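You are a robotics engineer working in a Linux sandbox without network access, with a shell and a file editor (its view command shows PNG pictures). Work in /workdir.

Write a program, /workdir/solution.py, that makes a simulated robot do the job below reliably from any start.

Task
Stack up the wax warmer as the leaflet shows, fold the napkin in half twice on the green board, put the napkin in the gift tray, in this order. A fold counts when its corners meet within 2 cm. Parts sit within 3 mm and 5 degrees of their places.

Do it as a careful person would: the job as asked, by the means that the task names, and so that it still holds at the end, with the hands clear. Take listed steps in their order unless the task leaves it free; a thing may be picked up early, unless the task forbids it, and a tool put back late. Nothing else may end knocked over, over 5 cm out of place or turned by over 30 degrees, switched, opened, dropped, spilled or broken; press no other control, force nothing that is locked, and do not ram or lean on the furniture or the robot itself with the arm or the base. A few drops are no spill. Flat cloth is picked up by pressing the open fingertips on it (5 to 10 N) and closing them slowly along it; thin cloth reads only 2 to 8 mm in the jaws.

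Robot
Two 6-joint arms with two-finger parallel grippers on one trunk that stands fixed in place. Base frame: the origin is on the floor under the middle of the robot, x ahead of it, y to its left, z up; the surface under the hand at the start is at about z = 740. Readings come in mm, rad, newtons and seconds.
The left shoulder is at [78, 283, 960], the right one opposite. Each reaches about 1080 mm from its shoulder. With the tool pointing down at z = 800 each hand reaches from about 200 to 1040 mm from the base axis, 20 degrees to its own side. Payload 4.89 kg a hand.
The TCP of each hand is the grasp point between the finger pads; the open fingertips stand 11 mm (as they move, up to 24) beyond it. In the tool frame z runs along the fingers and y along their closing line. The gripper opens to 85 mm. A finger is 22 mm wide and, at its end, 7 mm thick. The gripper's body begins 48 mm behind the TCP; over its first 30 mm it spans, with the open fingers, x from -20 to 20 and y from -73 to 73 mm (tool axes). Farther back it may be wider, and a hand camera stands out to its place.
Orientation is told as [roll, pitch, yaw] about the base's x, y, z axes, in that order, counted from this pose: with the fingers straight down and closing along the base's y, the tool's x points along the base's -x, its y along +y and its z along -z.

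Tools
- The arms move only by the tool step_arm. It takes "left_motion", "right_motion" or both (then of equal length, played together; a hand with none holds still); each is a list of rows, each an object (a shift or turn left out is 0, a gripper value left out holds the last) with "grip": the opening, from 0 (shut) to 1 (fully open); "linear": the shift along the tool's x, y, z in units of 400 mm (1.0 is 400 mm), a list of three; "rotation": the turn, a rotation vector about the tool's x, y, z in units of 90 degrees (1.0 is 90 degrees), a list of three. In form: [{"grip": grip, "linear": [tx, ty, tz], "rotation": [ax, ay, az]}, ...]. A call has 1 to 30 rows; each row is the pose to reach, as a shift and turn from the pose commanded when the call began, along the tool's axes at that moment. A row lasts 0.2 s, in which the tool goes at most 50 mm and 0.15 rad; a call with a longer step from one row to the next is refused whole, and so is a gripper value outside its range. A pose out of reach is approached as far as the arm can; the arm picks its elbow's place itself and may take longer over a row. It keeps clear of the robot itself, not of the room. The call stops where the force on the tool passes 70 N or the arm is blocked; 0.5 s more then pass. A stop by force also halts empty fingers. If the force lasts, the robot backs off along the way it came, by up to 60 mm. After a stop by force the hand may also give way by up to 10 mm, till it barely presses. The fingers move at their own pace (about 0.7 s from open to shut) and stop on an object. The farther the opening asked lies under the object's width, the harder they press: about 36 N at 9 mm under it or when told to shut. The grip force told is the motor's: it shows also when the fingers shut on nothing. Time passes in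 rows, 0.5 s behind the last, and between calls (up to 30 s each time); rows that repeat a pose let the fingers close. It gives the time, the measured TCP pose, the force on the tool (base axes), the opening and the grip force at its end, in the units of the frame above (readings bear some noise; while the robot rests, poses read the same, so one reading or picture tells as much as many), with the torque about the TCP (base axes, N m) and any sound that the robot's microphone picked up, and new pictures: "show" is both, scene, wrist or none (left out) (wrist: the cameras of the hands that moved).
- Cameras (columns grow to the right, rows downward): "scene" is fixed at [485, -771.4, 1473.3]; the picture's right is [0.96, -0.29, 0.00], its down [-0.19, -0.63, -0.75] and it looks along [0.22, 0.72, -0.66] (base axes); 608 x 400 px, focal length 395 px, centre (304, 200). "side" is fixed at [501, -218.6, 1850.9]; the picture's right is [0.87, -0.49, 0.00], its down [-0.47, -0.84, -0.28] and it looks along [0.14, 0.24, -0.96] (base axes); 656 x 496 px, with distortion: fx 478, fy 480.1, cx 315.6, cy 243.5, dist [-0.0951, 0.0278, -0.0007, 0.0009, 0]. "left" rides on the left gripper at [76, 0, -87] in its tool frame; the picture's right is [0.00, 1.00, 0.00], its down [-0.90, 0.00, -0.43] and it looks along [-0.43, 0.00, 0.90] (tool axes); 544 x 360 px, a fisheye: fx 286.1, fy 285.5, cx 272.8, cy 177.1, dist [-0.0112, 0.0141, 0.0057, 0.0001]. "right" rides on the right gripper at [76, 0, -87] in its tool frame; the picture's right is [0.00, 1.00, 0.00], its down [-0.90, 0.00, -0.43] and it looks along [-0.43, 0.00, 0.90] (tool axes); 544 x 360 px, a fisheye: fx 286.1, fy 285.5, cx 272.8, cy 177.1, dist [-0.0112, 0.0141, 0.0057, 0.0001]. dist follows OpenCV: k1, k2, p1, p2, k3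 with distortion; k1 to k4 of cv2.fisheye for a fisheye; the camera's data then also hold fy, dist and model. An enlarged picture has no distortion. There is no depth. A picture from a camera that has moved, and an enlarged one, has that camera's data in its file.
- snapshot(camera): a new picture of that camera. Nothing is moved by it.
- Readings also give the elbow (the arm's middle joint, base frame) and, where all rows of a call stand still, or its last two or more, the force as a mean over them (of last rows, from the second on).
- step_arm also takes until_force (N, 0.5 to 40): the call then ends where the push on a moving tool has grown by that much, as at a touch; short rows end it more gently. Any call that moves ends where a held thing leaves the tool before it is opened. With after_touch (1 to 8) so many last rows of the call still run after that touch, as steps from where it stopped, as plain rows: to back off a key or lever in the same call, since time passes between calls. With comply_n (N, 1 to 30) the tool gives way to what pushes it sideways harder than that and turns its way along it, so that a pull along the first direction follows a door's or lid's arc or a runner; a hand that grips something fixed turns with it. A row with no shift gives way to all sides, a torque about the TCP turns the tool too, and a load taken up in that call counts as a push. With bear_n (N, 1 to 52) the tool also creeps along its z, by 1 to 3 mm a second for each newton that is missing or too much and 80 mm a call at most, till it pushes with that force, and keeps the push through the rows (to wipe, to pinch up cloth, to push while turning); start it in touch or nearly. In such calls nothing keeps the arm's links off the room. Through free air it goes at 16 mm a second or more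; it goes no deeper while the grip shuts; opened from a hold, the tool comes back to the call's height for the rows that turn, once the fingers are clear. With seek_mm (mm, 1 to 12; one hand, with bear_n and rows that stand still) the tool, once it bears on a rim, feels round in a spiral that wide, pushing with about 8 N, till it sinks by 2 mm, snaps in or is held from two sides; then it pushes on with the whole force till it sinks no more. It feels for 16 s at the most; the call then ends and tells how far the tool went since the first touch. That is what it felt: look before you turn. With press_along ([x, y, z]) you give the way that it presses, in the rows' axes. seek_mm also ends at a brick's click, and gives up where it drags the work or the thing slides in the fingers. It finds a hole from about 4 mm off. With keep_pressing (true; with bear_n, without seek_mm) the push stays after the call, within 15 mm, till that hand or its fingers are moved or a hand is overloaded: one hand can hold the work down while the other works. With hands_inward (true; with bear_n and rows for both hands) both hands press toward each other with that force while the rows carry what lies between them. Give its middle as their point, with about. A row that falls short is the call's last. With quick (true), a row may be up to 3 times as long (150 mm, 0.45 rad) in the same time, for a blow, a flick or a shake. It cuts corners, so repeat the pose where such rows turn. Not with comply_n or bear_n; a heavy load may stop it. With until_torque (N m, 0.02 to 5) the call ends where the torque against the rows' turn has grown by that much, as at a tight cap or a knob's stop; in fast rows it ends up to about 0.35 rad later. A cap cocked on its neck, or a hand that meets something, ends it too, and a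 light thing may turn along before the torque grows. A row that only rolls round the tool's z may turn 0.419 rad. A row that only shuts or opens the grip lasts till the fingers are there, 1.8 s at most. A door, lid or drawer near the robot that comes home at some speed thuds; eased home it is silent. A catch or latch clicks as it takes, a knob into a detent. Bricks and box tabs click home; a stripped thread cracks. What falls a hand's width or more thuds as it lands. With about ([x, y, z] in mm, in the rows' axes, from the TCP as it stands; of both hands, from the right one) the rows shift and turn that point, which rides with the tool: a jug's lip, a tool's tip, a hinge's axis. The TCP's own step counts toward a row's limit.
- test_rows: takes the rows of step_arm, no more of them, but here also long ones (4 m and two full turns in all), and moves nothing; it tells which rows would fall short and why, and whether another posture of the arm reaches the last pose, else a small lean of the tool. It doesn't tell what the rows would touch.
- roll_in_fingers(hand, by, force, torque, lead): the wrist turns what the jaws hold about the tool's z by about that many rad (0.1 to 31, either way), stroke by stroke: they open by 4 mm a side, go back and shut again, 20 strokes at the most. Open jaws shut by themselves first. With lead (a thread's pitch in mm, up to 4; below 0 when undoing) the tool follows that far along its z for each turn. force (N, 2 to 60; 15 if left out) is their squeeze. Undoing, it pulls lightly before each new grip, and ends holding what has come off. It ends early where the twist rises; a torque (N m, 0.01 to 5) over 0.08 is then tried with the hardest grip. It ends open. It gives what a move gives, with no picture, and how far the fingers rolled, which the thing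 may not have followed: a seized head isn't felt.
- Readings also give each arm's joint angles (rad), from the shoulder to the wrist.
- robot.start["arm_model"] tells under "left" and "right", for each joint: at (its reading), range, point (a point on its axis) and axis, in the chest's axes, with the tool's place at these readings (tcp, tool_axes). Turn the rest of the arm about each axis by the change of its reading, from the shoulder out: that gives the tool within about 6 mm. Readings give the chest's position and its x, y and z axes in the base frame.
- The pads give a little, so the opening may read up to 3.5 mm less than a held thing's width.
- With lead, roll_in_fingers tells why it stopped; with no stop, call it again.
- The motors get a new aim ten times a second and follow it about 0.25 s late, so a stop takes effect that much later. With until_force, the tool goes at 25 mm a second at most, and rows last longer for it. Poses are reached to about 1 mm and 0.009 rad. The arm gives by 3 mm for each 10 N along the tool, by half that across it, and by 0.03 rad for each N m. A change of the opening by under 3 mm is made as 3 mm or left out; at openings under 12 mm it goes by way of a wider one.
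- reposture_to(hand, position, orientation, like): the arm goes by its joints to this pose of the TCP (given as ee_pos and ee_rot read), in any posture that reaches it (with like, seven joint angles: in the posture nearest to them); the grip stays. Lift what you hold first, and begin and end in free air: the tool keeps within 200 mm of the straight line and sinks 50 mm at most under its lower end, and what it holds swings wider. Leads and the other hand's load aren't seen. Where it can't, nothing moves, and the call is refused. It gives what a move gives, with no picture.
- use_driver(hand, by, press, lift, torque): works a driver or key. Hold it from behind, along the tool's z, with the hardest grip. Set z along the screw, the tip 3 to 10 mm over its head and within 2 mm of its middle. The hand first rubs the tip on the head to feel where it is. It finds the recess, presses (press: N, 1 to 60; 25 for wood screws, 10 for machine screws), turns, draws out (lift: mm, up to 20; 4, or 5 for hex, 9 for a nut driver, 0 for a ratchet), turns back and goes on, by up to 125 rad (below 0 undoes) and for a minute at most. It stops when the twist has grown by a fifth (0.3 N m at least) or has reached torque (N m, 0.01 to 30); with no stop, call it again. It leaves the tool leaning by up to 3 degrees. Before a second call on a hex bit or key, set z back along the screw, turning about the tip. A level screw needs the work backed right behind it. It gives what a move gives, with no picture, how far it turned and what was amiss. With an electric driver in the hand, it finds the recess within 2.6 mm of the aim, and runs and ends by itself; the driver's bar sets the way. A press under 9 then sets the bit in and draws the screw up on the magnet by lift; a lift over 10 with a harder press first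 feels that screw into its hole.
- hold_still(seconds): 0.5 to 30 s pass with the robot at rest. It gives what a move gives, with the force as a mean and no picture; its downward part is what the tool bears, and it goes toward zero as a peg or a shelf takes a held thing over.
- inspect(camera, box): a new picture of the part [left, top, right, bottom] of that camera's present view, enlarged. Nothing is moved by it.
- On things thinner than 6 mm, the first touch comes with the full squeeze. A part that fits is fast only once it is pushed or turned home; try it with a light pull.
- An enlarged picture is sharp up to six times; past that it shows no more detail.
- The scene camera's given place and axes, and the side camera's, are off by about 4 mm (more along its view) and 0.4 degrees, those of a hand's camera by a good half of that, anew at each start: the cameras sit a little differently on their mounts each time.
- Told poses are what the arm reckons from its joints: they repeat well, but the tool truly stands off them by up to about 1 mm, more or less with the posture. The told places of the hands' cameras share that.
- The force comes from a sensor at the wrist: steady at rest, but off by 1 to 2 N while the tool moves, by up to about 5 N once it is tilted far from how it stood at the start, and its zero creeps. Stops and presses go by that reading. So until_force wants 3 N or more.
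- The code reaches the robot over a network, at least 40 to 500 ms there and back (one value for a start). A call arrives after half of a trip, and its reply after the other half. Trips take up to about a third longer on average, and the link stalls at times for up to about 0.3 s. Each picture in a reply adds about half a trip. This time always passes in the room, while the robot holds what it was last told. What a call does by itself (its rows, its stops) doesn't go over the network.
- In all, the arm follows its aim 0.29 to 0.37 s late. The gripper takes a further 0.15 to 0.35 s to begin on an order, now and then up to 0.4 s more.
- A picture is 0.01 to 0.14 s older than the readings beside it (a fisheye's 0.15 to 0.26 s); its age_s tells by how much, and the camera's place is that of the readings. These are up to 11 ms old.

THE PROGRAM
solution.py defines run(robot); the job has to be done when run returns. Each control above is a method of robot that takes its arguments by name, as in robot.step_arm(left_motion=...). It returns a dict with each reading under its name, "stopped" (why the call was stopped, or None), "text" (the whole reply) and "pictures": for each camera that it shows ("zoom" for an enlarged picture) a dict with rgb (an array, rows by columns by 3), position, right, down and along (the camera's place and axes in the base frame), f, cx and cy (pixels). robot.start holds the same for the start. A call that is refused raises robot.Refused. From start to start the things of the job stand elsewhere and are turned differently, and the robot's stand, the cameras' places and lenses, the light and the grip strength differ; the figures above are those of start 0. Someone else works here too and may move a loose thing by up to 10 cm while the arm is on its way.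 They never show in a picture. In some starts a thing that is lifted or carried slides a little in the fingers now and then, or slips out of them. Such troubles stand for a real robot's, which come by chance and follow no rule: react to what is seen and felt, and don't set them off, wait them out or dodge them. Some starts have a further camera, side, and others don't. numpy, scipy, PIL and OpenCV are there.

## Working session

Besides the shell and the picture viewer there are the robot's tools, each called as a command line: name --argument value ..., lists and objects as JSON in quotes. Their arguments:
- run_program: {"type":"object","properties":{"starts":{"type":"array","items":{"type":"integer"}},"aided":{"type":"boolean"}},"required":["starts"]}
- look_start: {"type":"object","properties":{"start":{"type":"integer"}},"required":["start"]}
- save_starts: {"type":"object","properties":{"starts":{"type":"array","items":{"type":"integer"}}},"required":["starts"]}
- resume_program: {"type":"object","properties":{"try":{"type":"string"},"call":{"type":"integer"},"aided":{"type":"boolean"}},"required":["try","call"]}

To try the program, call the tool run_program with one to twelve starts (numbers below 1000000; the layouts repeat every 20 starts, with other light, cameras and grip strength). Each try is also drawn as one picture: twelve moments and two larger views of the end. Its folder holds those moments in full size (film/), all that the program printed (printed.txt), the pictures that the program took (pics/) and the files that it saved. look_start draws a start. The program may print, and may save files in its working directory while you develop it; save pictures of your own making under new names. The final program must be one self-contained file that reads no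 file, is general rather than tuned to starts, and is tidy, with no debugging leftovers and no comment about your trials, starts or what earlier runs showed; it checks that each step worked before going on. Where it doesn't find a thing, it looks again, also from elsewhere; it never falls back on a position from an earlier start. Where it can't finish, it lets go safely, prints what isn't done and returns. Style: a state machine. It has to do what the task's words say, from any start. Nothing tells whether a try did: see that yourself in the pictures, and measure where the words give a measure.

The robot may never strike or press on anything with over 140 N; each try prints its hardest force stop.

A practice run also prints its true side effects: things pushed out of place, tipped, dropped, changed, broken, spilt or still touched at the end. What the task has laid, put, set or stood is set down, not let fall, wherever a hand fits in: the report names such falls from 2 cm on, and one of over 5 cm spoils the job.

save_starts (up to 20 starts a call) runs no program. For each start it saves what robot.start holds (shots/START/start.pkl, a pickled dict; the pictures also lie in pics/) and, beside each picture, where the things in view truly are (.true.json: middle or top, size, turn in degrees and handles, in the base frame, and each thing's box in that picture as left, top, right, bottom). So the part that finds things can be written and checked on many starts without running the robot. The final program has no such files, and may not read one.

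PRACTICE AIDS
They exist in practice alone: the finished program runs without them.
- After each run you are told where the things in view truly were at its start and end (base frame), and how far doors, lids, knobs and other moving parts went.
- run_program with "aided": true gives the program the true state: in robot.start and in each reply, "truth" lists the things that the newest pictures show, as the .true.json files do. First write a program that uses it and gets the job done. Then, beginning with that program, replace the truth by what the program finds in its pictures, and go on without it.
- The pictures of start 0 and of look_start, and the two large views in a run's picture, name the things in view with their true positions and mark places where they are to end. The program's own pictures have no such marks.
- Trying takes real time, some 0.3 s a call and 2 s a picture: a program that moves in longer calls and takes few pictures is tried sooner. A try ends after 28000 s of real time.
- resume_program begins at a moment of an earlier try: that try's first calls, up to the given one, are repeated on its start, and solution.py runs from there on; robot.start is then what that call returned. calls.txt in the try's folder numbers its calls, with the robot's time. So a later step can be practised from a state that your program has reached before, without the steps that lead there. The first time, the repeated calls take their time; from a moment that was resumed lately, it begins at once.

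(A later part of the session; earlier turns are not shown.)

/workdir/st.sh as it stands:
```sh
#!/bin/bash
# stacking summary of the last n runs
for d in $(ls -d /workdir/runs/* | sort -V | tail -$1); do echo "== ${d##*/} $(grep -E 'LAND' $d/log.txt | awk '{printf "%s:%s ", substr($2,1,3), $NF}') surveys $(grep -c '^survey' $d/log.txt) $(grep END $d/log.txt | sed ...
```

run_program --starts '[725,721,722,723,724,726,727,728,729,730]' --aided true

```text
start 725: the program ran to its end; ended at 479 s after 311 calls; force stops 0; side effects: none; picture: runs/027_start725/film.png
truly, at the start (base frame, mm): warmer foot middle [593.0, 191.0, 750.0], turned -23.0 degrees; tealight cup middle [488.0, 136.0, 749.0], turned 76.0 degrees; tealight middle [547.0, 314.0, 756.0], turned 45.0 degrees; warmer sleeve middle [652.0, 431.0, 775.0], turned 28.0 degrees; copper collar middle [773.0, 224.0, 749.0], turned -44.0 degrees; melting dish middle [819.0, 115.0, 750.0], turned -3.0 degrees; wax tart middle [730.0, 115.0, 748.0], turned -89.0 degrees; pierced dome middle [810.0, 401.0, 760.0], turned -162.0 degrees; napkin middle [630.0, -131.0, 744.0], its own corners [[488.0, 18.0, 745.0], [481.0, -263.0, 745.0], [764.0, -275.0, 745.0], [771.0, 6.0, 745.0]], 100% lying open; green board top [660.0, -120.0, 744.0], turned -90.0 degrees; gift tray top [609.0, -428.0, 745.0], turned -96.0 degrees; gift tray middle [609.0, -428.0, 751.0], turned -96.0 degrees; wax tablet middle [655.0, 620.0, 789.0], turned -82.0 degrees
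truly, at the end (base frame, mm): warmer foot middle [589.0, 188.0, 750.0], turned -25.0 degrees; tealight cup middle [589.0, 188.0, 758.0], turned 73.0 degrees; tealight middle [589.0, 188.0, 769.0], turned 44.0 degrees; warmer sleeve middle [590.0, 187.0, 789.0], turned 26.0 degrees; copper collar middle [590.0, 187.0, 826.0], turned -43.0 degrees; melting dish middle [590.0, 186.0, 839.0], turned -3.0 degrees; wax tart middle [591.0, 186.0, 849.0], turned -88.0 degrees; pierced dome middle [590.0, 186.0, 863.0], turned -165.0 degrees; napkin middle [630.0, -131.0, 744.0], its own corners [[488.0, 18.0, 745.0], [481.0, -263.0, 745.0], [764.0, -275.0, 745.0], [771.0, 6.0, 745.0]], 100% lying open; green board top [660.0, -120.0, 744.0], turned -90.0 degrees; gift tray top [609.0, -428.0, 745.0], turned -96.0 degrees; gift tray middle [609.0, -428.0, 751.0], turned -96.0 degrees; wax tablet middle [655.0, 620.0, 789.0], turned -82.0 degrees; folded class t-shirt middle [702.0, 627.0, 771.0], turned -89.0 degrees; folded class t-shirt middle [694.0, 619.0, 750.0], turned -91.0 degrees
Done: stack the wax warmer
NOT DONE: fold the napkin twice
NOT DONE: put the napkin in the gift tray

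start 721: the program ran to its end; ended at 399 s after 256 calls; force stops 0; side effects: none; picture: runs/027_start721/film.png
truly, at the start (base frame, mm): warmer foot middle [736.0, 329.0, 750.0], turned 72.0 degrees; tealight cup middle [767.0, 621.0, 749.0], turned 41.0 degrees; tealight middle [591.0, 537.0, 756.0], turned -24.0 degrees; warmer sleeve middle [611.0, 356.0, 775.0], turned 21.0 degrees; copper collar middle [894.0, 340.0, 749.0], turned 63.0 degrees; melting dish middle [899.0, 557.0, 750.0], turned 68.0 degrees; wax tart middle [640.0, 441.0, 748.0], turned -170.0 degrees; pierced dome middle [812.0, 477.0, 760.0], turned 91.0 degrees; napkin middle [730.0, 75.0, 744.0], its own corners [[581.0, 217.0, 745.0], [587.0, -64.0, 745.0], [871.0, -62.0, 745.0], [864.0, 219.0, 745.0]], 100% lying open; green board top [710.0, 80.0, 744.0], turned -90.0 degrees; gift tray top [674.0, -235.0, 745.0], turned -93.0 degrees; gift tray middle [674.0, -235.0, 751.0], turned -93.0 degrees; wax tablet middle [705.0, 820.0, 789.0], turned -82.0 degrees
truly, at the end (base frame, mm): warmer foot middle [736.0, 328.0, 750.0], turned 72.0 degrees; tealight cup middle [736.0, 328.0, 758.0], turned 39.0 degrees; tealight middle [736.0, 328.0, 769.0], turned -24.0 degrees; warmer sleeve middle [736.0, 329.0, 789.0], turned 21.0 degrees; copper collar middle [737.0, 329.0, 826.0], turned 62.0 degrees; melting dish middle [737.0, 329.0, 839.0], turned 69.0 degrees; wax tart middle [738.0, 330.0, 849.0], turned -170.0 degrees; pierced dome middle [736.0, 329.0, 863.0], turned 91.0 degrees; napkin middle [730.0, 75.0, 744.0], its own corners [[581.0, 217.0, 745.0], [587.0, -64.0, 745.0], [871.0, -62.0, 745.0], [864.0, 219.0, 745.0]], 100% lying open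; green board top [710.0, 80.0, 744.0], turned -90.0 degrees; gift tray top [674.0, -235.0, 745.0], turned -93.0 degrees; gift tray middle [674.0, -235.0, 751.0], turned -93.0 degrees
Done: stack the wax warmer
NOT DONE: fold the napkin twice
NOT DONE: put the napkin in the gift tray

start 722: the program ran to its end; ended at 450 s after 250 calls; force stops 0; side effects: none; picture: runs/027_start722/film.png
truly, at the start (base frame, mm): warmer foot middle [743.0, 181.0, 750.0], turned 16.0 degrees; tealight cup middle [598.0, 156.0, 749.0], turned 165.0 degrees; tealight middle [848.0, 404.0, 756.0], turned -18.0 degrees; warmer sleeve middle [710.0, 287.0, 775.0], turned -91.0 degrees; copper collar middle [896.0, 222.0, 749.0], turned 101.0 degrees; melting dish middle [928.0, 312.0, 750.0], turned 38.0 degrees; wax tart middle [628.0, 260.0, 748.0], turned 148.0 degrees; pierced dome middle [624.0, 411.0, 760.0], turned 13.0 degrees; napkin middle [749.0, -82.0, 744.0], its own corners [[588.0, 46.0, 745.0], [619.0, -233.0, 745.0], [902.0, -206.0, 745.0], [870.0, 74.0, 745.0]], 100% lying open; green board top [760.0, -70.0, 744.0], turned -90.0 degrees; gift tray top [684.0, -377.0, 745.0], turned -92.0 degrees; gift tray middle [684.0, -377.0, 751.0], turned -92.0 degrees
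truly, at the end (base frame, mm): warmer foot middle [744.0, 180.0, 750.0], turned 15.0 degrees; tealight cup middle [744.0, 180.0, 758.0], turned 165.0 degrees; tealight middle [744.0, 180.0, 769.0], turned -17.0 degrees; warmer sleeve middle [744.0, 181.0, 789.0], turned -91.0 degrees; copper collar middle [744.0, 181.0, 826.0], turned 101.0 degrees; melting dish middle [744.0, 181.0, 839.0], turned 39.0 degrees; wax tart middle [745.0, 181.0, 849.0], turned 148.0 degrees; pierced dome middle [744.0, 181.0, 863.0], turned 13.0 degrees; napkin middle [749.0, -82.0, 744.0], its own corners [[588.0, 46.0, 745.0], [619.0, -233.0, 745.0], [902.0, -206.0, 745.0], [870.0, 74.0, 745.0]], 100% lying open; green board top [760.0, -70.0, 744.0], turned -90.0 degrees; gift tray top [684.0, -377.0, 745.0], turned -92.0 degrees; gift tray middle [684.0, -377.0, 751.0], turned -92.0 degrees; wax tablet middle [755.0, 670.0, 789.0], turned -82.0 degrees
Done: stack the wax warmer
NOT DONE: fold the napkin twice
NOT DONE: put the napkin in the gift tray

start 723: the program ran to its end; ended at 338 s after 251 calls; force stops 0; side effects: none; picture: runs/027_start723/film.png
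truly, at the start (base frame, mm): warmer foot middle [571.0, 376.0, 750.0], turned 90.0 degrees; tealight cup middle [702.0, 510.0, 749.0], turned -157.0 degrees; tealight middle [561.0, 591.0, 756.0], turned 104.0 degrees; warmer sleeve middle [860.0, 506.0, 775.0], turned -115.0 degrees; copper collar middle [678.0, 359.0, 749.0], turned -174.0 degrees; melting dish middle [797.0, 358.0, 750.0], turned -168.0 degrees; wax tart middle [631.0, 508.0, 748.0], turned -3.0 degrees; pierced dome middle [765.0, 609.0, 760.0], turned 167.0 degrees; napkin middle [693.0, 104.0, 744.0], its own corners [[541.0, 243.0, 745.0], [553.0, -38.0, 745.0], [837.0, -30.0, 745.0], [824.0, 251.0, 745.0]], 100% lying open; green board top [710.0, 80.0, 744.0], turned -90.0 degrees; gift tray top [722.0, -231.0, 745.0], turned -90.0 degrees; gift tray middle [722.0, -231.0, 751.0], turned -90.0 degrees; wax tablet middle [705.0, 820.0, 789.0], turned -82.0 degrees; folded class t-shirt middle [752.0, 827.0, 771.0], turned -89.0 degrees; folded class t-shirt middle [744.0, 819.0, 750.0], turned -91.0 degrees
truly, at the end (base frame, mm): warmer foot middle [572.0, 376.0, 750.0], turned 90.0 degrees; tealight cup middle [571.0, 376.0, 758.0], turned -157.0 degrees; tealight middle [571.0, 376.0, 769.0], turned 104.0 degrees; warmer sleeve middle [571.0, 376.0, 789.0], turned -115.0 degrees; copper collar middle [572.0, 377.0, 826.0], turned 155.0 degrees; melting dish middle [572.0, 377.0, 839.0], turned -169.0 degrees; wax tart middle [574.0, 378.0, 849.0], turned -2.0 degrees; pierced dome middle [573.0, 377.0, 863.0], turned 167.0 degrees; napkin middle [693.0, 104.0, 744.0], its own corners [[541.0, 243.0, 745.0], [553.0, -38.0, 745.0], [837.0, -30.0, 745.0], [824.0, 251.0, 745.0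]], 100% lying open; green board top [710.0, 80.0, 744.0], turned -90.0 degrees; gift tray top [722.0, -231.0, 745.0], turned -90.0 degrees; gift tray middle [722.0, -231.0, 751.0], turned -90.0 degrees
Done: stack the wax warmer
NOT DONE: fold the napkin twice
NOT DONE: put the napkin in the gift tray

start 724: the program ran to its end; ended at 324 s after 221 calls; force stops 0; side effects: none; picture: runs/027_start724/film.png
truly, at the start (base frame, mm): warmer foot middle [710.0, 198.0, 750.0], turned -101.0 degrees; tealight cup middle [586.0, 279.0, 749.0], turned 157.0 degrees; tealight middle [853.0, 237.0, 756.0], turned 144.0 degrees; warmer sleeve middle [808.0, 434.0, 775.0], turned -10.0 degrees; copper collar middle [771.0, 308.0, 749.0], turned -12.0 degrees; melting dish middle [863.0, 341.0, 750.0], turned 36.0 degrees; wax tart middle [526.0, 217.0, 748.0], turned 88.0 degrees; pierced dome middle [598.0, 404.0, 760.0], turned 116.0 degrees; napkin middle [735.0, -79.0, 744.0], its own corners [[593.0, 70.0, 745.0], [585.0, -211.0, 745.0], [869.0, -223.0, 745.0], [876.0, 58.0, 745.0]], 100% lying open; green board top [710.0, -70.0, 744.0], turned -90.0 degrees; gift tray top [743.0, -371.0, 745.0], turned -91.0 degrees; wax tablet middle [705.0, 670.0, 789.0], turned -82.0 degrees; gift tray middle [743.0, -371.0, 751.0], turned -91.0 degrees; folded class t-shirt middle [752.0, 677.0, 771.0], turned -89.0 degrees; folded class t-shirt middle [744.0, 669.0, 750.0], turned -91.0 degrees
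truly, at the end (base frame, mm): warmer foot middle [710.0, 198.0, 750.0], turned -101.0 degrees; tealight cup middle [711.0, 199.0, 758.0], turned 158.0 degrees; tealight middle [711.0, 199.0, 769.0], turned 145.0 degrees; warmer sleeve middle [710.0, 199.0, 789.0], turned -10.0 degrees; copper collar middle [709.0, 199.0, 826.0], turned -12.0 degrees; melting dish middle [710.0, 198.0, 839.0], turned 36.0 degrees; wax tart middle [710.0, 198.0, 849.0], turned 88.0 degrees; pierced dome middle [710.0, 198.0, 863.0], turned 115.0 degrees; napkin middle [735.0, -79.0, 744.0], its own corners [[593.0, 70.0, 745.0], [585.0, -211.0, 745.0], [869.0, -223.0, 745.0], [876.0, 58.0, 745.0]], 100% lying open; green board top [710.0, -70.0, 744.0], turned -90.0 degrees; gift tray top [743.0, -371.0, 745.0], turned -91.0 degrees; gift tray middle [743.0, -371.0, 751.0], turned -91.0 degrees; wax tablet middle [705.0, 670.0, 789.0], turned -82.0 degrees; folded class t-shirt middle [752.0, 677.0, 771.0], turned -89.0 degrees; folded class t-shirt middle [744.0, 669.0, 750.0], turned -91.0 degrees
Done: stack the wax warmer
NOT DONE: fold the napkin twice
NOT DONE: put the napkin in the gift tray

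start 726: the program ran to its end; ended at 555 s after 337 calls; force stops 0; side effects: none; picture: runs/027_start726/film.png
truly, at the start (base frame, mm): warmer foot middle [709.0, 308.0, 750.0], turned -37.0 degrees; tealight cup middle [599.0, 502.0, 749.0], turned -176.0 degrees; tealight middle [584.0, 269.0, 756.0], turned 93.0 degrees; warmer sleeve middle [700.0, 556.0, 775.0], turned -8.0 degrees; copper collar middle [850.0, 349.0, 749.0], turned -26.0 degrees; melting dish middle [605.0, 421.0, 750.0], turned -99.0 degrees; wax tart middle [778.0, 411.0, 748.0], turned 89.0 degrees; pierced dome middle [831.0, 536.0, 760.0], turned 85.0 degrees; napkin middle [736.0, 24.0, 744.0], its own corners [[586.0, 165.0, 745.0], [594.0, -116.0, 745.0], [878.0, -112.0, 745.0], [869.0, 169.0, 745.0]], 100% lying open; green board top [710.0, 30.0, 744.0], turned -90.0 degrees; gift tray top [684.0, -283.0, 745.0], turned -83.0 degrees; gift tray middle [684.0, -283.0, 751.0], turned -83.0 degrees
truly, at the end (base frame, mm): warmer foot middle [709.0, 307.0, 750.0], turned -37.0 degrees; tealight cup middle [709.0, 307.0, 758.0], turned -176.0 degrees; tealight middle [709.0, 307.0, 769.0], turned 86.0 degrees; warmer sleeve middle [709.0, 307.0, 789.0], turned -9.0 degrees; copper collar middle [709.0, 307.0, 826.0], turned -26.0 degrees; melting dish middle [709.0, 308.0, 839.0], turned -99.0 degrees; wax tart middle [710.0, 307.0, 849.0], turned 88.0 degrees; pierced dome middle [708.0, 307.0, 863.0], turned 85.0 degrees; napkin middle [736.0, 24.0, 744.0], its own corners [[586.0, 165.0, 745.0], [594.0, -116.0, 745.0], [878.0, -112.0, 745.0], [869.0, 169.0, 745.0]], 100% lying open; green board top [710.0, 30.0, 744.0], turned -90.0 degrees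; gift tray top [684.0, -283.0, 745.0], turned -83.0 degrees; gift tray middle [684.0, -283.0, 751.0], turned -83.0 degrees
Done: stack the wax warmer
NOT DONE: fold the napkin twice
NOT DONE: put the napkin in the gift tray

start 727: the program ran to its end; ended at 352 s after 246 calls; force stops 0; side effects: none; picture: runs/027_start727/film.png
truly, at the start (base frame, mm): warmer foot middle [636.0, 286.0, 750.0], turned -152.0 degrees; tealight cup middle [746.0, 153.0, 749.0], turned -97.0 degrees; tealight middle [785.0, 236.0, 756.0], turned 50.0 degrees; warmer sleeve middle [760.0, 330.0, 775.0], turned -53.0 degrees; copper collar middle [746.0, 481.0, 749.0], turned 53.0 degrees; melting dish middle [876.0, 267.0, 750.0], turned 101.0 degrees; wax tart middle [632.0, 447.0, 748.0], turned -145.0 degrees; pierced dome middle [875.0, 364.0, 760.0], turned 10.0 degrees; napkin middle [780.0, -79.0, 744.0], its own corners [[626.0, 58.0, 745.0], [642.0, -222.0, 745.0], [925.0, -212.0, 745.0], [909.0, 69.0, 745.0]], 100% lying open; green board top [760.0, -70.0, 744.0], turned -90.0 degrees; gift tray top [787.0, -393.0, 745.0], turned -84.0 degrees; gift tray middle [787.0, -393.0, 751.0], turned -84.0 degrees
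truly, at the end (base frame, mm): warmer foot middle [636.0, 286.0, 750.0], turned -152.0 degrees; tealight cup middle [636.0, 287.0, 758.0], turned -98.0 degrees; tealight middle [636.0, 287.0, 769.0], turned 71.0 degrees; warmer sleeve middle [635.0, 286.0, 789.0], turned -54.0 degrees; copper collar middle [635.0, 286.0, 826.0], turned 53.0 degrees; melting dish middle [634.0, 286.0, 839.0], turned 101.0 degrees; wax tart middle [635.0, 285.0, 849.0], turned -145.0 degrees; pierced dome middle [634.0, 285.0, 863.0], turned 11.0 degrees; napkin middle [780.0, -79.0, 744.0], its own corners [[626.0, 58.0, 745.0], [642.0, -222.0, 745.0], [925.0, -212.0, 745.0], [909.0, 69.0, 745.0]], 100% lying open; green board top [760.0, -70.0, 744.0], turned -90.0 degrees; gift tray top [787.0, -393.0, 745.0], turned -84.0 degrees; gift tray middle [787.0, -393.0, 751.0], turned -84.0 degrees; wax tablet middle [755.0, 670.0, 789.0], turned -82.0 degrees
Done: stack the wax warmer
NOT DONE: fold the napkin twice
NOT DONE: put the napkin in the gift tray

start 728: the program ran to its end; ended at 486 s after 308 calls; force stops 0; side effects: none; picture: runs/027_start728/film.png
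truly, at the start (base frame, mm): warmer foot middle [685.0, 350.0, 750.0], turned -18.0 degrees; tealight cup middle [679.0, 475.0, 749.0], turned -101.0 degrees; tealight middle [918.0, 488.0, 756.0], turned -168.0 degrees; warmer sleeve middle [579.0, 553.0, 775.0], turned -18.0 degrees; copper collar middle [809.0, 359.0, 749.0], turned -105.0 degrees; melting dish middle [906.0, 330.0, 750.0], turned -62.0 degrees; wax tart middle [562.0, 473.0, 748.0], turned -94.0 degrees; pierced dome middle [768.0, 543.0, 760.0], turned 84.0 degrees; napkin middle [699.0, 84.0, 744.0], its own corners [[570.0, 245.0, 745.0], [539.0, -35.0, 745.0], [820.0, -71.0, 745.0], [851.0, 209.0, 745.0]], 100% lying open; green board top [710.0, 80.0, 744.0], turned -90.0 degrees; gift tray top [734.0, -233.0, 745.0], turned -85.0 degrees; gift tray middle [734.0, -233.0, 751.0], turned -85.0 degrees
truly, at the end (base frame, mm): warmer foot middle [685.0, 350.0, 750.0], turned -18.0 degrees; tealight cup middle [685.0, 350.0, 758.0], turned -101.0 degrees; tealight middle [685.0, 350.0, 769.0], turned -166.0 degrees; warmer sleeve middle [686.0, 350.0, 789.0], turned -18.0 degrees; copper collar middle [686.0, 350.0, 826.0], turned -76.0 degrees; melting dish middle [686.0, 349.0, 839.0], turned -62.0 degrees; wax tart middle [687.0, 350.0, 849.0], turned -94.0 degrees; pierced dome middle [687.0, 349.0, 863.0], turned 84.0 degrees; napkin middle [699.0, 84.0, 744.0], its own corners [[570.0, 245.0, 745.0], [539.0, -35.0, 745.0], [820.0, -71.0, 745.0], [851.0, 209.0, 745.0]], 100% lying open; green board top [710.0, 80.0, 744.0], turned -90.0 degrees; gift tray top [734.0, -233.0, 745.0], turned -85.0 degrees; gift tray middle [734.0, -233.0, 751.0], turned -85.0 degrees
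Done: stack the wax warmer
NOT DONE: fold the napkin twice
NOT DONE: put the napkin in the gift tray

start 729: the program ran to its end; ended at 344 s after 250 calls; force stops 0; side effects: none; picture: runs/027_start729/film.png
truly, at the start (base frame, mm): warmer foot middle [758.0, 332.0, 750.0], turned -146.0 degrees; tealight cup middle [597.0, 308.0, 749.0], turned -103.0 degrees; tealight middle [688.0, 456.0, 756.0], turned -16.0 degrees; warmer sleeve middle [624.0, 563.0, 775.0], turned -122.0 degrees; copper collar middle [879.0, 326.0, 749.0], turned 35.0 degrees; melting dish middle [921.0, 452.0, 750.0], turned -92.0 degrees; wax tart middle [628.0, 374.0, 748.0], turned 143.0 degrees; pierced dome middle [803.0, 498.0, 760.0], turned 72.0 degrees; napkin middle [762.0, 63.0, 744.0], its own corners [[623.0, 215.0, 745.0], [610.0, -66.0, 745.0], [893.0, -84.0, 745.0], [906.0, 197.0, 745.0]], 100% lying open; green board top [760.0, 80.0, 744.0], turned -90.0 degrees; gift tray top [696.0, -245.0, 745.0], turned -94.0 degrees; gift tray middle [696.0, -245.0, 751.0], turned -94.0 degrees
truly, at the end (base frame, mm): warmer foot middle [758.0, 332.0, 750.0], turned -146.0 degrees; tealight cup middle [759.0, 332.0, 758.0], turned -103.0 degrees; tealight middle [759.0, 332.0, 769.0], turned -16.0 degrees; warmer sleeve middle [758.0, 332.0, 789.0], turned -122.0 degrees; copper collar middle [758.0, 332.0, 826.0], turned 5.0 degrees; melting dish middle [758.0, 331.0, 839.0], turned -90.0 degrees; wax tart middle [758.0, 331.0, 849.0], turned 144.0 degrees; pierced dome middle [758.0, 331.0, 863.0], turned 72.0 degrees; napkin middle [762.0, 63.0, 744.0], its own corners [[623.0, 215.0, 745.0], [610.0, -66.0, 745.0], [893.0, -84.0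, 745.0], [906.0, 197.0, 745.0]], 100% lying open; green board top [760.0, 80.0, 744.0], turned -90.0 degrees; gift tray top [696.0, -245.0, 745.0], turned -94.0 degrees; gift tray middle [696.0, -245.0, 751.0], turned -94.0 degrees
Done: stack the wax warmer
NOT DONE: fold the napkin twice
NOT DONE: put the napkin in the gift tray

start 730: the program ran to its end; ended at 367 s after 250 calls; force stops 0; side effects: none; picture: runs/027_start730/film.png
truly, at the start (base frame, mm): warmer foot middle [633.0, 242.0, 750.0], turned 112.0 degrees; tealight cup middle [524.0, 439.0, 749.0], turned -129.0 degrees; tealight middle [470.0, 275.0, 756.0], turned 38.0 degrees; warmer sleeve middle [775.0, 291.0, 775.0], turned -74.0 degrees; copper collar middle [683.0, 357.0, 749.0], turned -85.0 degrees; melting dish middle [802.0, 190.0, 750.0], turned 80.0 degrees; wax tart middle [647.0, 528.0, 748.0], turned 32.0 degrees; pierced dome middle [782.0, 395.0, 760.0], turned -149.0 degrees; napkin middle [598.0, -9.0, 744.0], its own corners [[453.0, 138.0, 745.0], [451.0, -144.0, 745.0], [735.0, -151.0, 745.0], [736.0, 131.0, 745.0]], 100% lying open; green board top [610.0, -20.0, 744.0], turned -90.0 degrees; gift tray top [586.0, -322.0, 745.0], turned -87.0 degrees; gift tray middle [586.0, -322.0, 751.0], turned -87.0 degrees; warmer leaflet middle [963.0, 255.0, 873.0], turned -91.0 degrees; wax tablet middle [605.0, 720.0, 789.0], turned -82.0 degrees; folded class t-shirt middle [652.0, 727.0, 771.0], turned -89.0 degrees
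truly, at the end (base frame, mm): warmer foot middle [633.0, 242.0, 750.0], turned 112.0 degrees; tealight cup middle [633.0, 242.0, 758.0], turned -129.0 degrees; tealight middle [633.0, 242.0, 769.0], turned 38.0 degrees; warmer sleeve middle [633.0, 241.0, 789.0], turned -74.0 degrees; copper collar middle [632.0, 242.0, 826.0], turned -84.0 degrees; melting dish middle [632.0, 242.0, 839.0], turned 79.0 degrees; wax tart middle [633.0, 242.0, 849.0], turned 33.0 degrees; pierced dome middle [632.0, 241.0, 863.0], turned -149.0 degrees; napkin middle [598.0, -9.0, 744.0], its own corners [[453.0, 138.0, 745.0], [451.0, -144.0, 745.0], [735.0, -151.0, 745.0], [736.0, 131.0, 745.0]], 100% lying open; green board top [610.0, -20.0, 744.0], turned -90.0 degrees; gift tray top [586.0, -322.0, 745.0], turned -87.0 degrees; gift tray middle [586.0, -322.0, 751.0], turned -87.0 degrees; wax tablet middle [605.0, 720.0, 789.0], turned -82.0 degrees; folded class t-shirt middle [652.0, 727.0, 771.0], turned -89.0 degrees; folded class t-shirt middle [644.0, 719.0, 750.0], turned -91.0 degrees
Done: stack the wax warmer
NOT DONE: fold the napkin twice
NOT DONE: put the napkin in the gift tray
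```

```bash
cd /workdir && ./st.sh 10
```

```text
== 027_start721 tea:-0.00 tea:0.00 sle:0.00 col:0.90 dis:-0.20 wax:0.10 dom:7.20 dom:0.70  surveys 2  398.60 cpu 27.33
== 027_start722 tea:0.00 tea:0.00 sle:0.10 col:-0.20 dis:0.10 wax:0.00 dom:0.50  surveys 2  449.70 cpu 25.60
== 027_start723 tea:0.10 tea:0.10 sle:0.20 col:0.50 dis:0.40 wax:-0.20 dom:0.30  surveys 2  337.50 cpu 23.85
== 027_start724 tea:0.10 tea:-0.30 sle:0.30 col:0.40 dis:0.00 wax:0.10 dom:0.40  surveys 1  324.10 cpu 19.94
== 027_start725 tea:-0.20 tea:0.30 sle:0.00 col:-3.60 col:-3.40 col:-3.60 col:-3.50 col:-3.50 col:0.10 dis:0.10 wax:-0.20 dom:0.50  surveys 2  479.10 cpu 26.07
set_aside collar #0 t265 c171
   STOP stopped in row 5 (left hand): the held thing left the tool; the commanded pose is now the measured one
   NOT HOLDING 5.20 (774.0,365.1,805.1) home (809.1,399.9,739.8) foot (587.9,187.1,739.8) t 399.40 {'centre': [781.0, 368.0, 760.0], 'tilt': 0}
find_fallen dome #0 t424 c274
== 027_start726 tea:0.00 tea:0.10 sle:-0.10 col:-0.00 dis:-0.10 wax:-0.20 dom:0.50  surveys 5  555.00 cpu 39.87
== 027_start727 tea:-0.30 tea:0.10 sle:-0.10 col:-1.10 dis:-0.30 wax:0.10 dom:0.20  surveys 2  351.70 cpu 23.11
== 027_start728 tea:-0.10 tea:0.10 sle:0.10 col:0.70 dis:0.40 wax:0.10 dom:0.50  surveys 4  486.30 cpu 34.85
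== 027_start729 tea:0.20 tea:-0.20 sle:0.20 col:-0.30 dis:0.10 wax:0.20 dom:0.50  surveys 2  344.00 cpu 21.89
== 027_start730 tea:0.10 tea:-0.10 sle:0.00 col:0.10 dis:0.40 wax:0.10 dom:0.40  surveys 2  367.30 cpu 23.14
```

```bash
cd /workdir && ls && wc -l src/*.py && cat src/a_base.py src/b_view.py
```

```text
__pycache__
base.py
cloth.py
counter.txt
dat.py
dev.py
last.sh
lg.sh
lib.py
log.txt
mont.py
mounts.pkl
pics
runs
shots
sm.sh
solution.py
src
st.sh
start0
t1.py
t10.py
t11.py
t12.py
t13.py
t14.py
t2.py
t3.py
t4.py
t5.py
t6.py
t7.py
t8.py
t9.py
tr.py
v0.py
view
  148 src/a_base.py
   99 src/b_view.py
   91 src/c_parts.py
   71 src/d_flat.py
  110 src/e_rig.py
  335 src/f_job.py
  238 src/g_cloth.py
 1092 total
"""Stack the wax warmer, fold the napkin twice on the board and lay it in the gift tray.

Lengths are in mm, angles in degrees, and places in the robot's base frame.
"""
import itertools
import math
from collections import Counter
from dataclasses import dataclass

import cv2
import numpy as np
from scipy.ndimage import maximum_filter1d
from scipy.optimize import least_squares
from scipy.spatial.transform import Rotation

STEPS = ['stack the wax warmer', 'fold the napkin twice', 'put the napkin in the gift tray']

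AHEAD, LEFT, UP = np.eye(3)
HANDS = ('left', 'right')
SIDE = {'left': 1, 'right': -1}
SHOULDER = {hand: np.array([60., 420. * SIDE[hand], 960.]) for hand in HANDS}   # where the upper arm swings
TABLE = 740.0                     # nominal height; the true one is felt
WIDE = 85.0                       # full opening of a gripper


@dataclass(frozen=True)
class Part:
    """A round part of the warmer. Heights count from its underside."""
    name: str
    radius: float
    height: float
    seat: float                   # its underside over the table, once it is stacked
    width: float                  # where the jaws take it
    hold: float                   # height of the fingertips in that grasp
    rims: tuple                   # edges that show from above as (radius, height), plainest first
    skirts: tuple                 # edges that show only on the camera's side
    face: tuple                   # band that shows its colour: inner radius, outer radius
    colour: tuple                 # against the table, see View.colours


FOOT = Part('foot', 46, 20, 0, 92, 0, ((46, 19), (29.5, 19)), (), (0, 42), (.31, -.23, -.95))
CUP = Part('tealight cup', 21.5, 18, 9, 43, 12, ((21.5, 18),), ((21.25, 0),), (0, 19), (.32, -1.08, -1.0))
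TEALIGHT = Part('tealight', 19, 32, 13, 38, 16, ((19, 24),), ((19, 1),), (4, 16), (-.02, .02, .27))
SLEEVE = Part('sleeve', 29, 70, 14, 58, 42, ((29, 69), (25, 69)), ((29, 1),), (24, 28), (-.31, .06, -.5))
COLLAR = Part('collar', 29, 19, 77, 58, 9, ((29, 18), (25, 18)), ((29, 6.5),), (22, 28), (.35, -.30, -.7))
DISH = Part('dish', 29, 20, 89, 58, 10, ((29, 19), (26, 20)), ((29, 6),), (0, 27), (0, .03, .14))
TART = Part('wax tart', 17, 16, 101, 34, 9, ((16.6, 15),), ((14, 0),), (0, 14), (.45, .21, -.05))
DOME = Part('dome', 32, 41, 102, 17.5, 26, ((31.75, 8.5), (9, 38)), ((31.75, 0),), (0, 27), (-.44, .08, -.47))
STACK = (FOOT, CUP, TEALIGHT, SLEEVE, COLLAR, DISH, TART, DOME)
PLAINEST_FIRST = (FOOT, DOME, SLEEVE, TART, CUP, COLLAR, TEALIGHT, DISH)

NAPKIN_COLOUR = (.13, .29, -.15)
BOARD_COLOUR = (-.27, -.15, -.58)
TRAY_COLOUR = (.17, -.29, -.07)


class GiveUp(Exception):
    """The job cannot be carried on."""


# ---------------------------------------------------------------- geometry

def length(v):
    return float(np.linalg.norm(v))


def unit(v):
    return np.asarray(v, float) / length(v)


def at(xy, z):
    return np.array([xy[0], xy[1], z], float)


def apart(a, b):
    """Distance as seen from above."""
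    return math.hypot(a[0] - b[0], a[1] - b[1])


def resample(points, marks, count):
    """So many points on a line through others, evenly spaced by the marks of these."""
    return np.array([np.interp(np.linspace(0, marks[-1], count), marks, column) for column in np.transpose(points)]).T


def turn(axis, degrees):
    return Rotation.from_rotvec(unit(axis) * math.radians(degrees)).as_matrix()


def tool_axes(roll_pitch_yaw):
    return Rotation.from_euler('xyz', roll_pitch_yaw).as_matrix() @ np.diag([-1., 1., -1.])


def down(yaw=0., lean=0.):
    """Tool axes with the fingers down; with lean they point that much forward."""
    return tool_axes(np.radians([0, -lean, yaw]))


def heading(direction):
    return math.degrees(math.atan2(direction[1], direction[0]))


def tip_length(gap):
    """How far the fingertips stand beyond the TCP."""
    return float(np.interp(gap, [0, 17, 33, 42, 58, 70, 85], [24, 24, 23, 22, 19.5, 16.5, 11]))


def tips_at(point, axes, gap=0.):
    """The TCP that has the fingertips over a point, their lowest edge at its height."""
    edge = 11 * abs(axes[2, 0]) + (7 + gap / 2) * abs(axes[2, 1])
    return point - axes[:, 2] * tip_length(gap) + UP * edge


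def in_reach(hand, point, axes):
    """Whether upper arm and forearm span the way to the wrist, with some to spare."""
    wrist = point - axes[:, 2] * 242 - SHOULDER[hand]
    bearing = math.atan2(wrist[1], wrist[0]) + math.asin(SIDE[hand] * 134 / max(134, length(wrist[:2])))
    across = np.array([-math.sin(bearing), math.cos(bearing), 0])
    return length(wrist - across * (wrist @ across) - 100 * unit(np.cross(axes[:, 2], across))) < 803


def leaned_to_reach(hand, point, axes):
    """The axes, with the fingers leaning away from the shoulder as far as it takes to get there."""
    hinge = np.cross(point - SHOULDER[hand], UP)
    choices = [turn(hinge, lean) @ axes for lean in range(0, 45, 5)]
    return next((choice for choice in choices if in_reach(hand, point, choice)), choices[-1])


def hand_points(gap):
    """Outermost points of fingers, links and camera, in the tool's axes."""
    tip, half = tip_length(gap), gap / 2
    outline = [(11, half, tip), (11, half + 7, tip), (0, half + 7, tip), (11, half + 12, tip - 20),
               (13, half + 20, tip - 36), (15, half + 28, -25), (20, 73, -48), (20, 30, -48)]
    points = [(i * x, j * y, z) for x, y, z in outline for i in (-1, 1) for j in (-1, 1)]
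    return np.array(points + list(itertools.product((45, 70, 98), (-24, 0, 24), (-66,))))


def clearance(points, obstacles):
    """Least distance of points from upright cylinders, each given as (place, radius, top)."""
    return min((np.maximum(np.linalg.norm((points - place)[:, :2], axis=1) - radius, points[:, 2] - top).min()
                for place, radius, top in obstacles), default=math.inf)


def lift_needed(points, obstacles):
    """For each set of points, how far it has to rise to pass well clear of such cylinders."""
    return np.max([np.where(np.linalg.norm((points - place)[..., :2], axis=-1) < radius + 12,
                            top + 12 - points[..., 2], 0).max(-1) for place, radius, top in obstacles], axis=0)


# ---------------------------------------------------------------- pictures

class Camera:
    """What is learnt about a hand's camera while the job runs."""

    def __init__(self):
        self.mount = np.zeros(6)
        self.table_colour = np.zeros(3)

    def learn_table(self, views, patch):
        """Take the colour of the bare table from points that mostly lie on it."""
        self.table_colour = np.zeros(3)
        seen = np.vstack([colours[shows] for colours, shows in (view.colours(patch) for view in views)])
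        if not len(seen):
            raise GiveUp('the table does not show in the pictures')
        guess = np.median(seen[seen[:, 2] >= np.percentile(seen[:, 2], 40)], axis=0)
        for _ in range(4):
            guess = np.average(seen, axis=0, weights=likeness(seen, guess, (.06, .06, .3)) + 1e-9)
        self.table_colour = guess


class View:
    """A picture from a hand's camera, with the pose of that hand."""

    def __init__(self, picture, tcp, tool, gap, camera):
        self.picture, self.tcp, self.tool, self.gap, self.camera = picture, tcp, tool, gap, camera
        self.focal = np.array([picture['f'], picture.get('fy', picture['f'])])
        self.middle = np.array([picture['cx'], picture['cy']])
        self.fisheye = picture['dist'] if picture.get('model') == 'fisheye' else None
        self.remount(camera.mount)
        self.free = self._beside_fingers()
        self._slopes = {}

    def remount(self, mount):
        """Correct the camera's told place by a shift and a turn in the tool's axes."""
        told = np.array([self.picture[key] for key in ('right', 'down', 'along')]).T
        self.eye = np.array(self.picture['position']) + self.tool @ mount[:3]
        self.axes = Rotation.from_rotvec(self.tool @ mount[3:]).as_matrix() @ told

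    def project(self, points):
        d = (np.asarray(points) - self.eye) @ self.axes
        if self.fisheye is None:
            return self.middle + self.focal * d[..., :2] / np.maximum(d[..., 2:], 1e-3)
        r = np.hypot(d[..., 0], d[..., 1]) + 1e-9
        angle = np.arctan2(r, d[..., 2])
        bend = np.polyval([*self.fisheye[3::-1], 1], np.minimum(angle, 1.4) ** 2)
        return self.middle + self.focal * d[..., :2] * (angle * bend / r)[..., None]

    def _beside_fingers(self):
        free = np.ones(self.picture['rgb'].shape[:2], np.uint8)
        tip, half = tip_length(self.gap), self.gap / 2
        pad = [(13, half - 2, tip + 2), (13, half + 9, tip + 2), (13, half - 2, tip - 38), (14, half + 18, tip - 36)]
        links = [(16, half, tip - 36), (17, half + 24, tip - 36), (21, 8, -48), (21, 75, -48)]
        for side, piece in itertools.product((-1, 1), (pad, links)):
            corners = np.array([(s * x, side * y, z) for x, y, z in piece for s in (-1, 1)])
            pixels = np.clip(self.project(self.tcp + corners @ self.tool.T), -9999, 9999)
            cv2.fillConvexPoly(free, cv2.convexHull(pixels.astype(np.int32)), 0)
        free[:2] = free[-2:] = free[:, :2] = free[:, -2:] = 0
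        return free

    @staticmethod
    def sample(image, pixels):
        grid = pixels.reshape(-1, pixels.shape[-2], 2).astype(np.float32)
        values = cv2.remap(image, grid, None, cv2.INTER_LINEAR)
        return values.reshape(pixels.shape[:-1] + image.shape[2:])

    def colours(self, points):
        """Colours against the table's (log of red/green, blue/green, brightness), and which points show."""
        pixels = self.project(points)
        red, green, blue = np.moveaxis(np.log(self.sample(self.picture['rgb'], pixels) + np.float32(8)), -1, 0)
        colours = np.stack([red - green, blue - green, (red + green + blue) / 3], -1)
        return colours - np.float32(self.camera.table_colour), self.sample(self.free, pixels) > 0

    def edges(self, points, tangents, blur):
        """How plainly (0 to 1) an edge runs along each tangent, and which points show."""
        if blur not in self._slopes:
            smooth = cv2.GaussianBlur(np.log(self.picture['rgb'].astype(np.float32) + 20), (0, 0), blur)
            self._slopes[blur] = [cv2.Sobel(smooth, -1, i, 1 - i, scale=blur / 8) for i in (1, 0)]
        pixels = self.project(points)
        t = self.project(points + tangents * .5) - pixels
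        t /= np.linalg.norm(t, axis=-1, keepdims=True) + 1e-9
        du, dv = (self.sample(slope, pixels) for slope in self._slopes[blur])
        across = np.linalg.norm(du * t[..., 1:] - dv * t[..., :1], axis=-1)
        along = np.linalg.norm(du * t[..., :1] + dv * t[..., 1:], axis=-1)
        strength = np.maximum(across - along, 0)
        shows = self.sample(self.free, pixels) > 0
        return shows * strength / (strength + .03), shows


def plane(centre, half_x, half_y, step):
    """A level grid of points round a centre."""
    x, y = (np.arange(-half, half + 1e-6, step) for half in (half_x, half_y))
    return centre + x[:, None, None] * AHEAD + y[:, None] * LEFT


def likeness(colours, wanted, spread=(.15, .2, .45)):
    return np.exp(-.5 * (((colours - wanted) / spread) ** 2).sum(-1)).astype(np.float32)
```

```bash
cd /workdir && cat src/c_parts.py
```

```text
# ---------------------------------------------------------------- finding the warmer's parts

ROUND = np.linspace(0, 2 * np.pi, 120, endpoint=False)
SPOKES = np.c_[np.cos(ROUND), np.sin(ROUND), 0 * ROUND]
TANGENTS = np.cross(UP, SPOKES)


def part_scores(views, part, grid, step):
    """For each place of a grid, how well the views show the part's rim and colour standing there."""
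    radius, height = part.rims[0]
    reach = int(radius / step) + 4
    x, y = np.mgrid[-reach:reach + 1, -reach:reach + 1] * step
    r, angle = np.hypot(x, y), np.arctan2(y, x)
    rim = np.exp(-.5 * ((r - radius) / 1.6) ** 2)
    arcs = [rim * np.maximum(np.cos(angle - middle) - .8, 0) for middle in ROUND[::15]]
    face = (r >= part.face[0]) & (r <= part.face[1])

    def mean(image, weights, factor=1.):
        return cv2.filter2D(image.astype(np.float32), -1, (weights * factor / weights.sum()).astype(np.float32))

    total, count = 0., .4
    for view in views:
        colours, shows = view.colours(grid + UP * height)
        smooth = cv2.GaussianBlur(colours, (0, 0), .8)
        dy, dx = (cv2.Sobel(smooth, -1, i, 1 - i, scale=1 / (8 * step)) for i in (1, 0))
        power = (dx * dx + dy * dy).sum(-1) + .01 ** 2
        straight, oblique = (dx * dx - dy * dy).sum(-1) / power, (2 * dx * dy).sum(-1) / power
        pieces = [mean(straight, arc, np.cos(2 * angle)) + mean(oblique, arc, np.sin(2 * angle)) for arc in arcs]
        outline = np.sort(pieces, axis=0)[:4].mean(0)
        colour = np.abs(mean(likeness(colours, part.colour), face)) ** .7
        slant = np.linalg.norm((grid - view.eye)[..., :2], axis=-1) / (view.eye[2] - TABLE)
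        weight = (mean(shows, rim) > .9) / (1 + slant ** 4)
        total = total + weight * np.maximum(outline, 0) * colour
        count = count + weight
    return total / count


def find_parts(views, wanted, known, centre, half, lifts=(0,), least=.15):
    """Places of the wanted parts in a square or so much above it, none of them inside a known part."""
    step = 2.
    grids = np.array([plane(centre + UP * lift, half, half, step) for lift in lifts])
    found = {}
    for part in (p for p in PLAINEST_FIRST if p in wanted):
        scores = np.array([part_scores(views, part, grid, step) for grid in grids])
        for other, place in {**known, **found}.items():
            beside = np.linalg.norm((grids - place)[..., :2], axis=-1)
            scores[(beside < other.radius + part.radius - 8) & (grids[..., 2] < place[2] + other.height / 3)] = 0
        best = np.unravel_index(scores.argmax(), scores.shape)
        if scores[best] > least:
            found[part] = grids[best]
    return found


def fit_part(view, part, guess, span=6., rise=0., near_half=False):
    """The place near a guess where a part's edges lie best on the picture's, and how well (0 to 1).

    With rise, the height is free by that much, too. near_half is for a part with others on it.
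    """
    facing = SPOKES @ (view.eye - guess)
    edges = [(ring, facing > (-10 if near_half else -np.inf)) for ring in part.rims]
    edges += [(ring, facing > ring[0]) for ring in part.skirts]
    points = np.vstack([SPOKES[seen] * radius + UP * height for (radius, height), seen in edges])
    tangents = np.vstack([TANGENTS[seen] for _, seen in edges])
    scale = view.focal[0] / length(guess + UP * part.height - view.eye)
    fine = np.linspace(-1, 1, 5) if rise else np.zeros(1)
    stages = ((span, .75, np.arange(-rise, rise + 1e-6, 1.5), round(max(1.2, scale * .6), 1)),
              (1., .25, fine * 1.2, 1.2), (.21, .07, fine * .3, 1.2))
    place = guess
    for reach, step, lifts, blur in stages:
        offsets = np.arange(-reach, reach + 1e-6, step)
        places = place + np.array(list(itertools.product(offsets, offsets, lifts)))
        strength, shows = view.edges(places[:, None] + points, tangents, blur)
        best = strength.sum(1).argmax()
        place = places[best]
    return place, float(strength[best].sum() / max(shows[best].sum(), len(points) / 3))


def solve_mount(views, foot):
    """The camera's true seat on the hand and the foot's place, from views of the foot from all round."""
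    seen = [(fit_part(v, FOOT, foot, 9, 9)[0] - v.eye) @ v.axes for v in views]

    def misses(x):
        for view in views:
            view.remount(x[:6])
        off = [(v.eye + v.axes @ d - at(x[6:], foot[2])) / (.1, .1, .4) for v, d in zip(views, seen)]
        return np.r_[np.ravel(off), x[:3] / 2, x[3:6] / .004]

    result = least_squares(misses, np.r_[np.zeros(6), foot[:2]])
    return result.x[:6], at(result.x[6:], foot[2]), float(np.abs(result.fun[:-6]).max())
```

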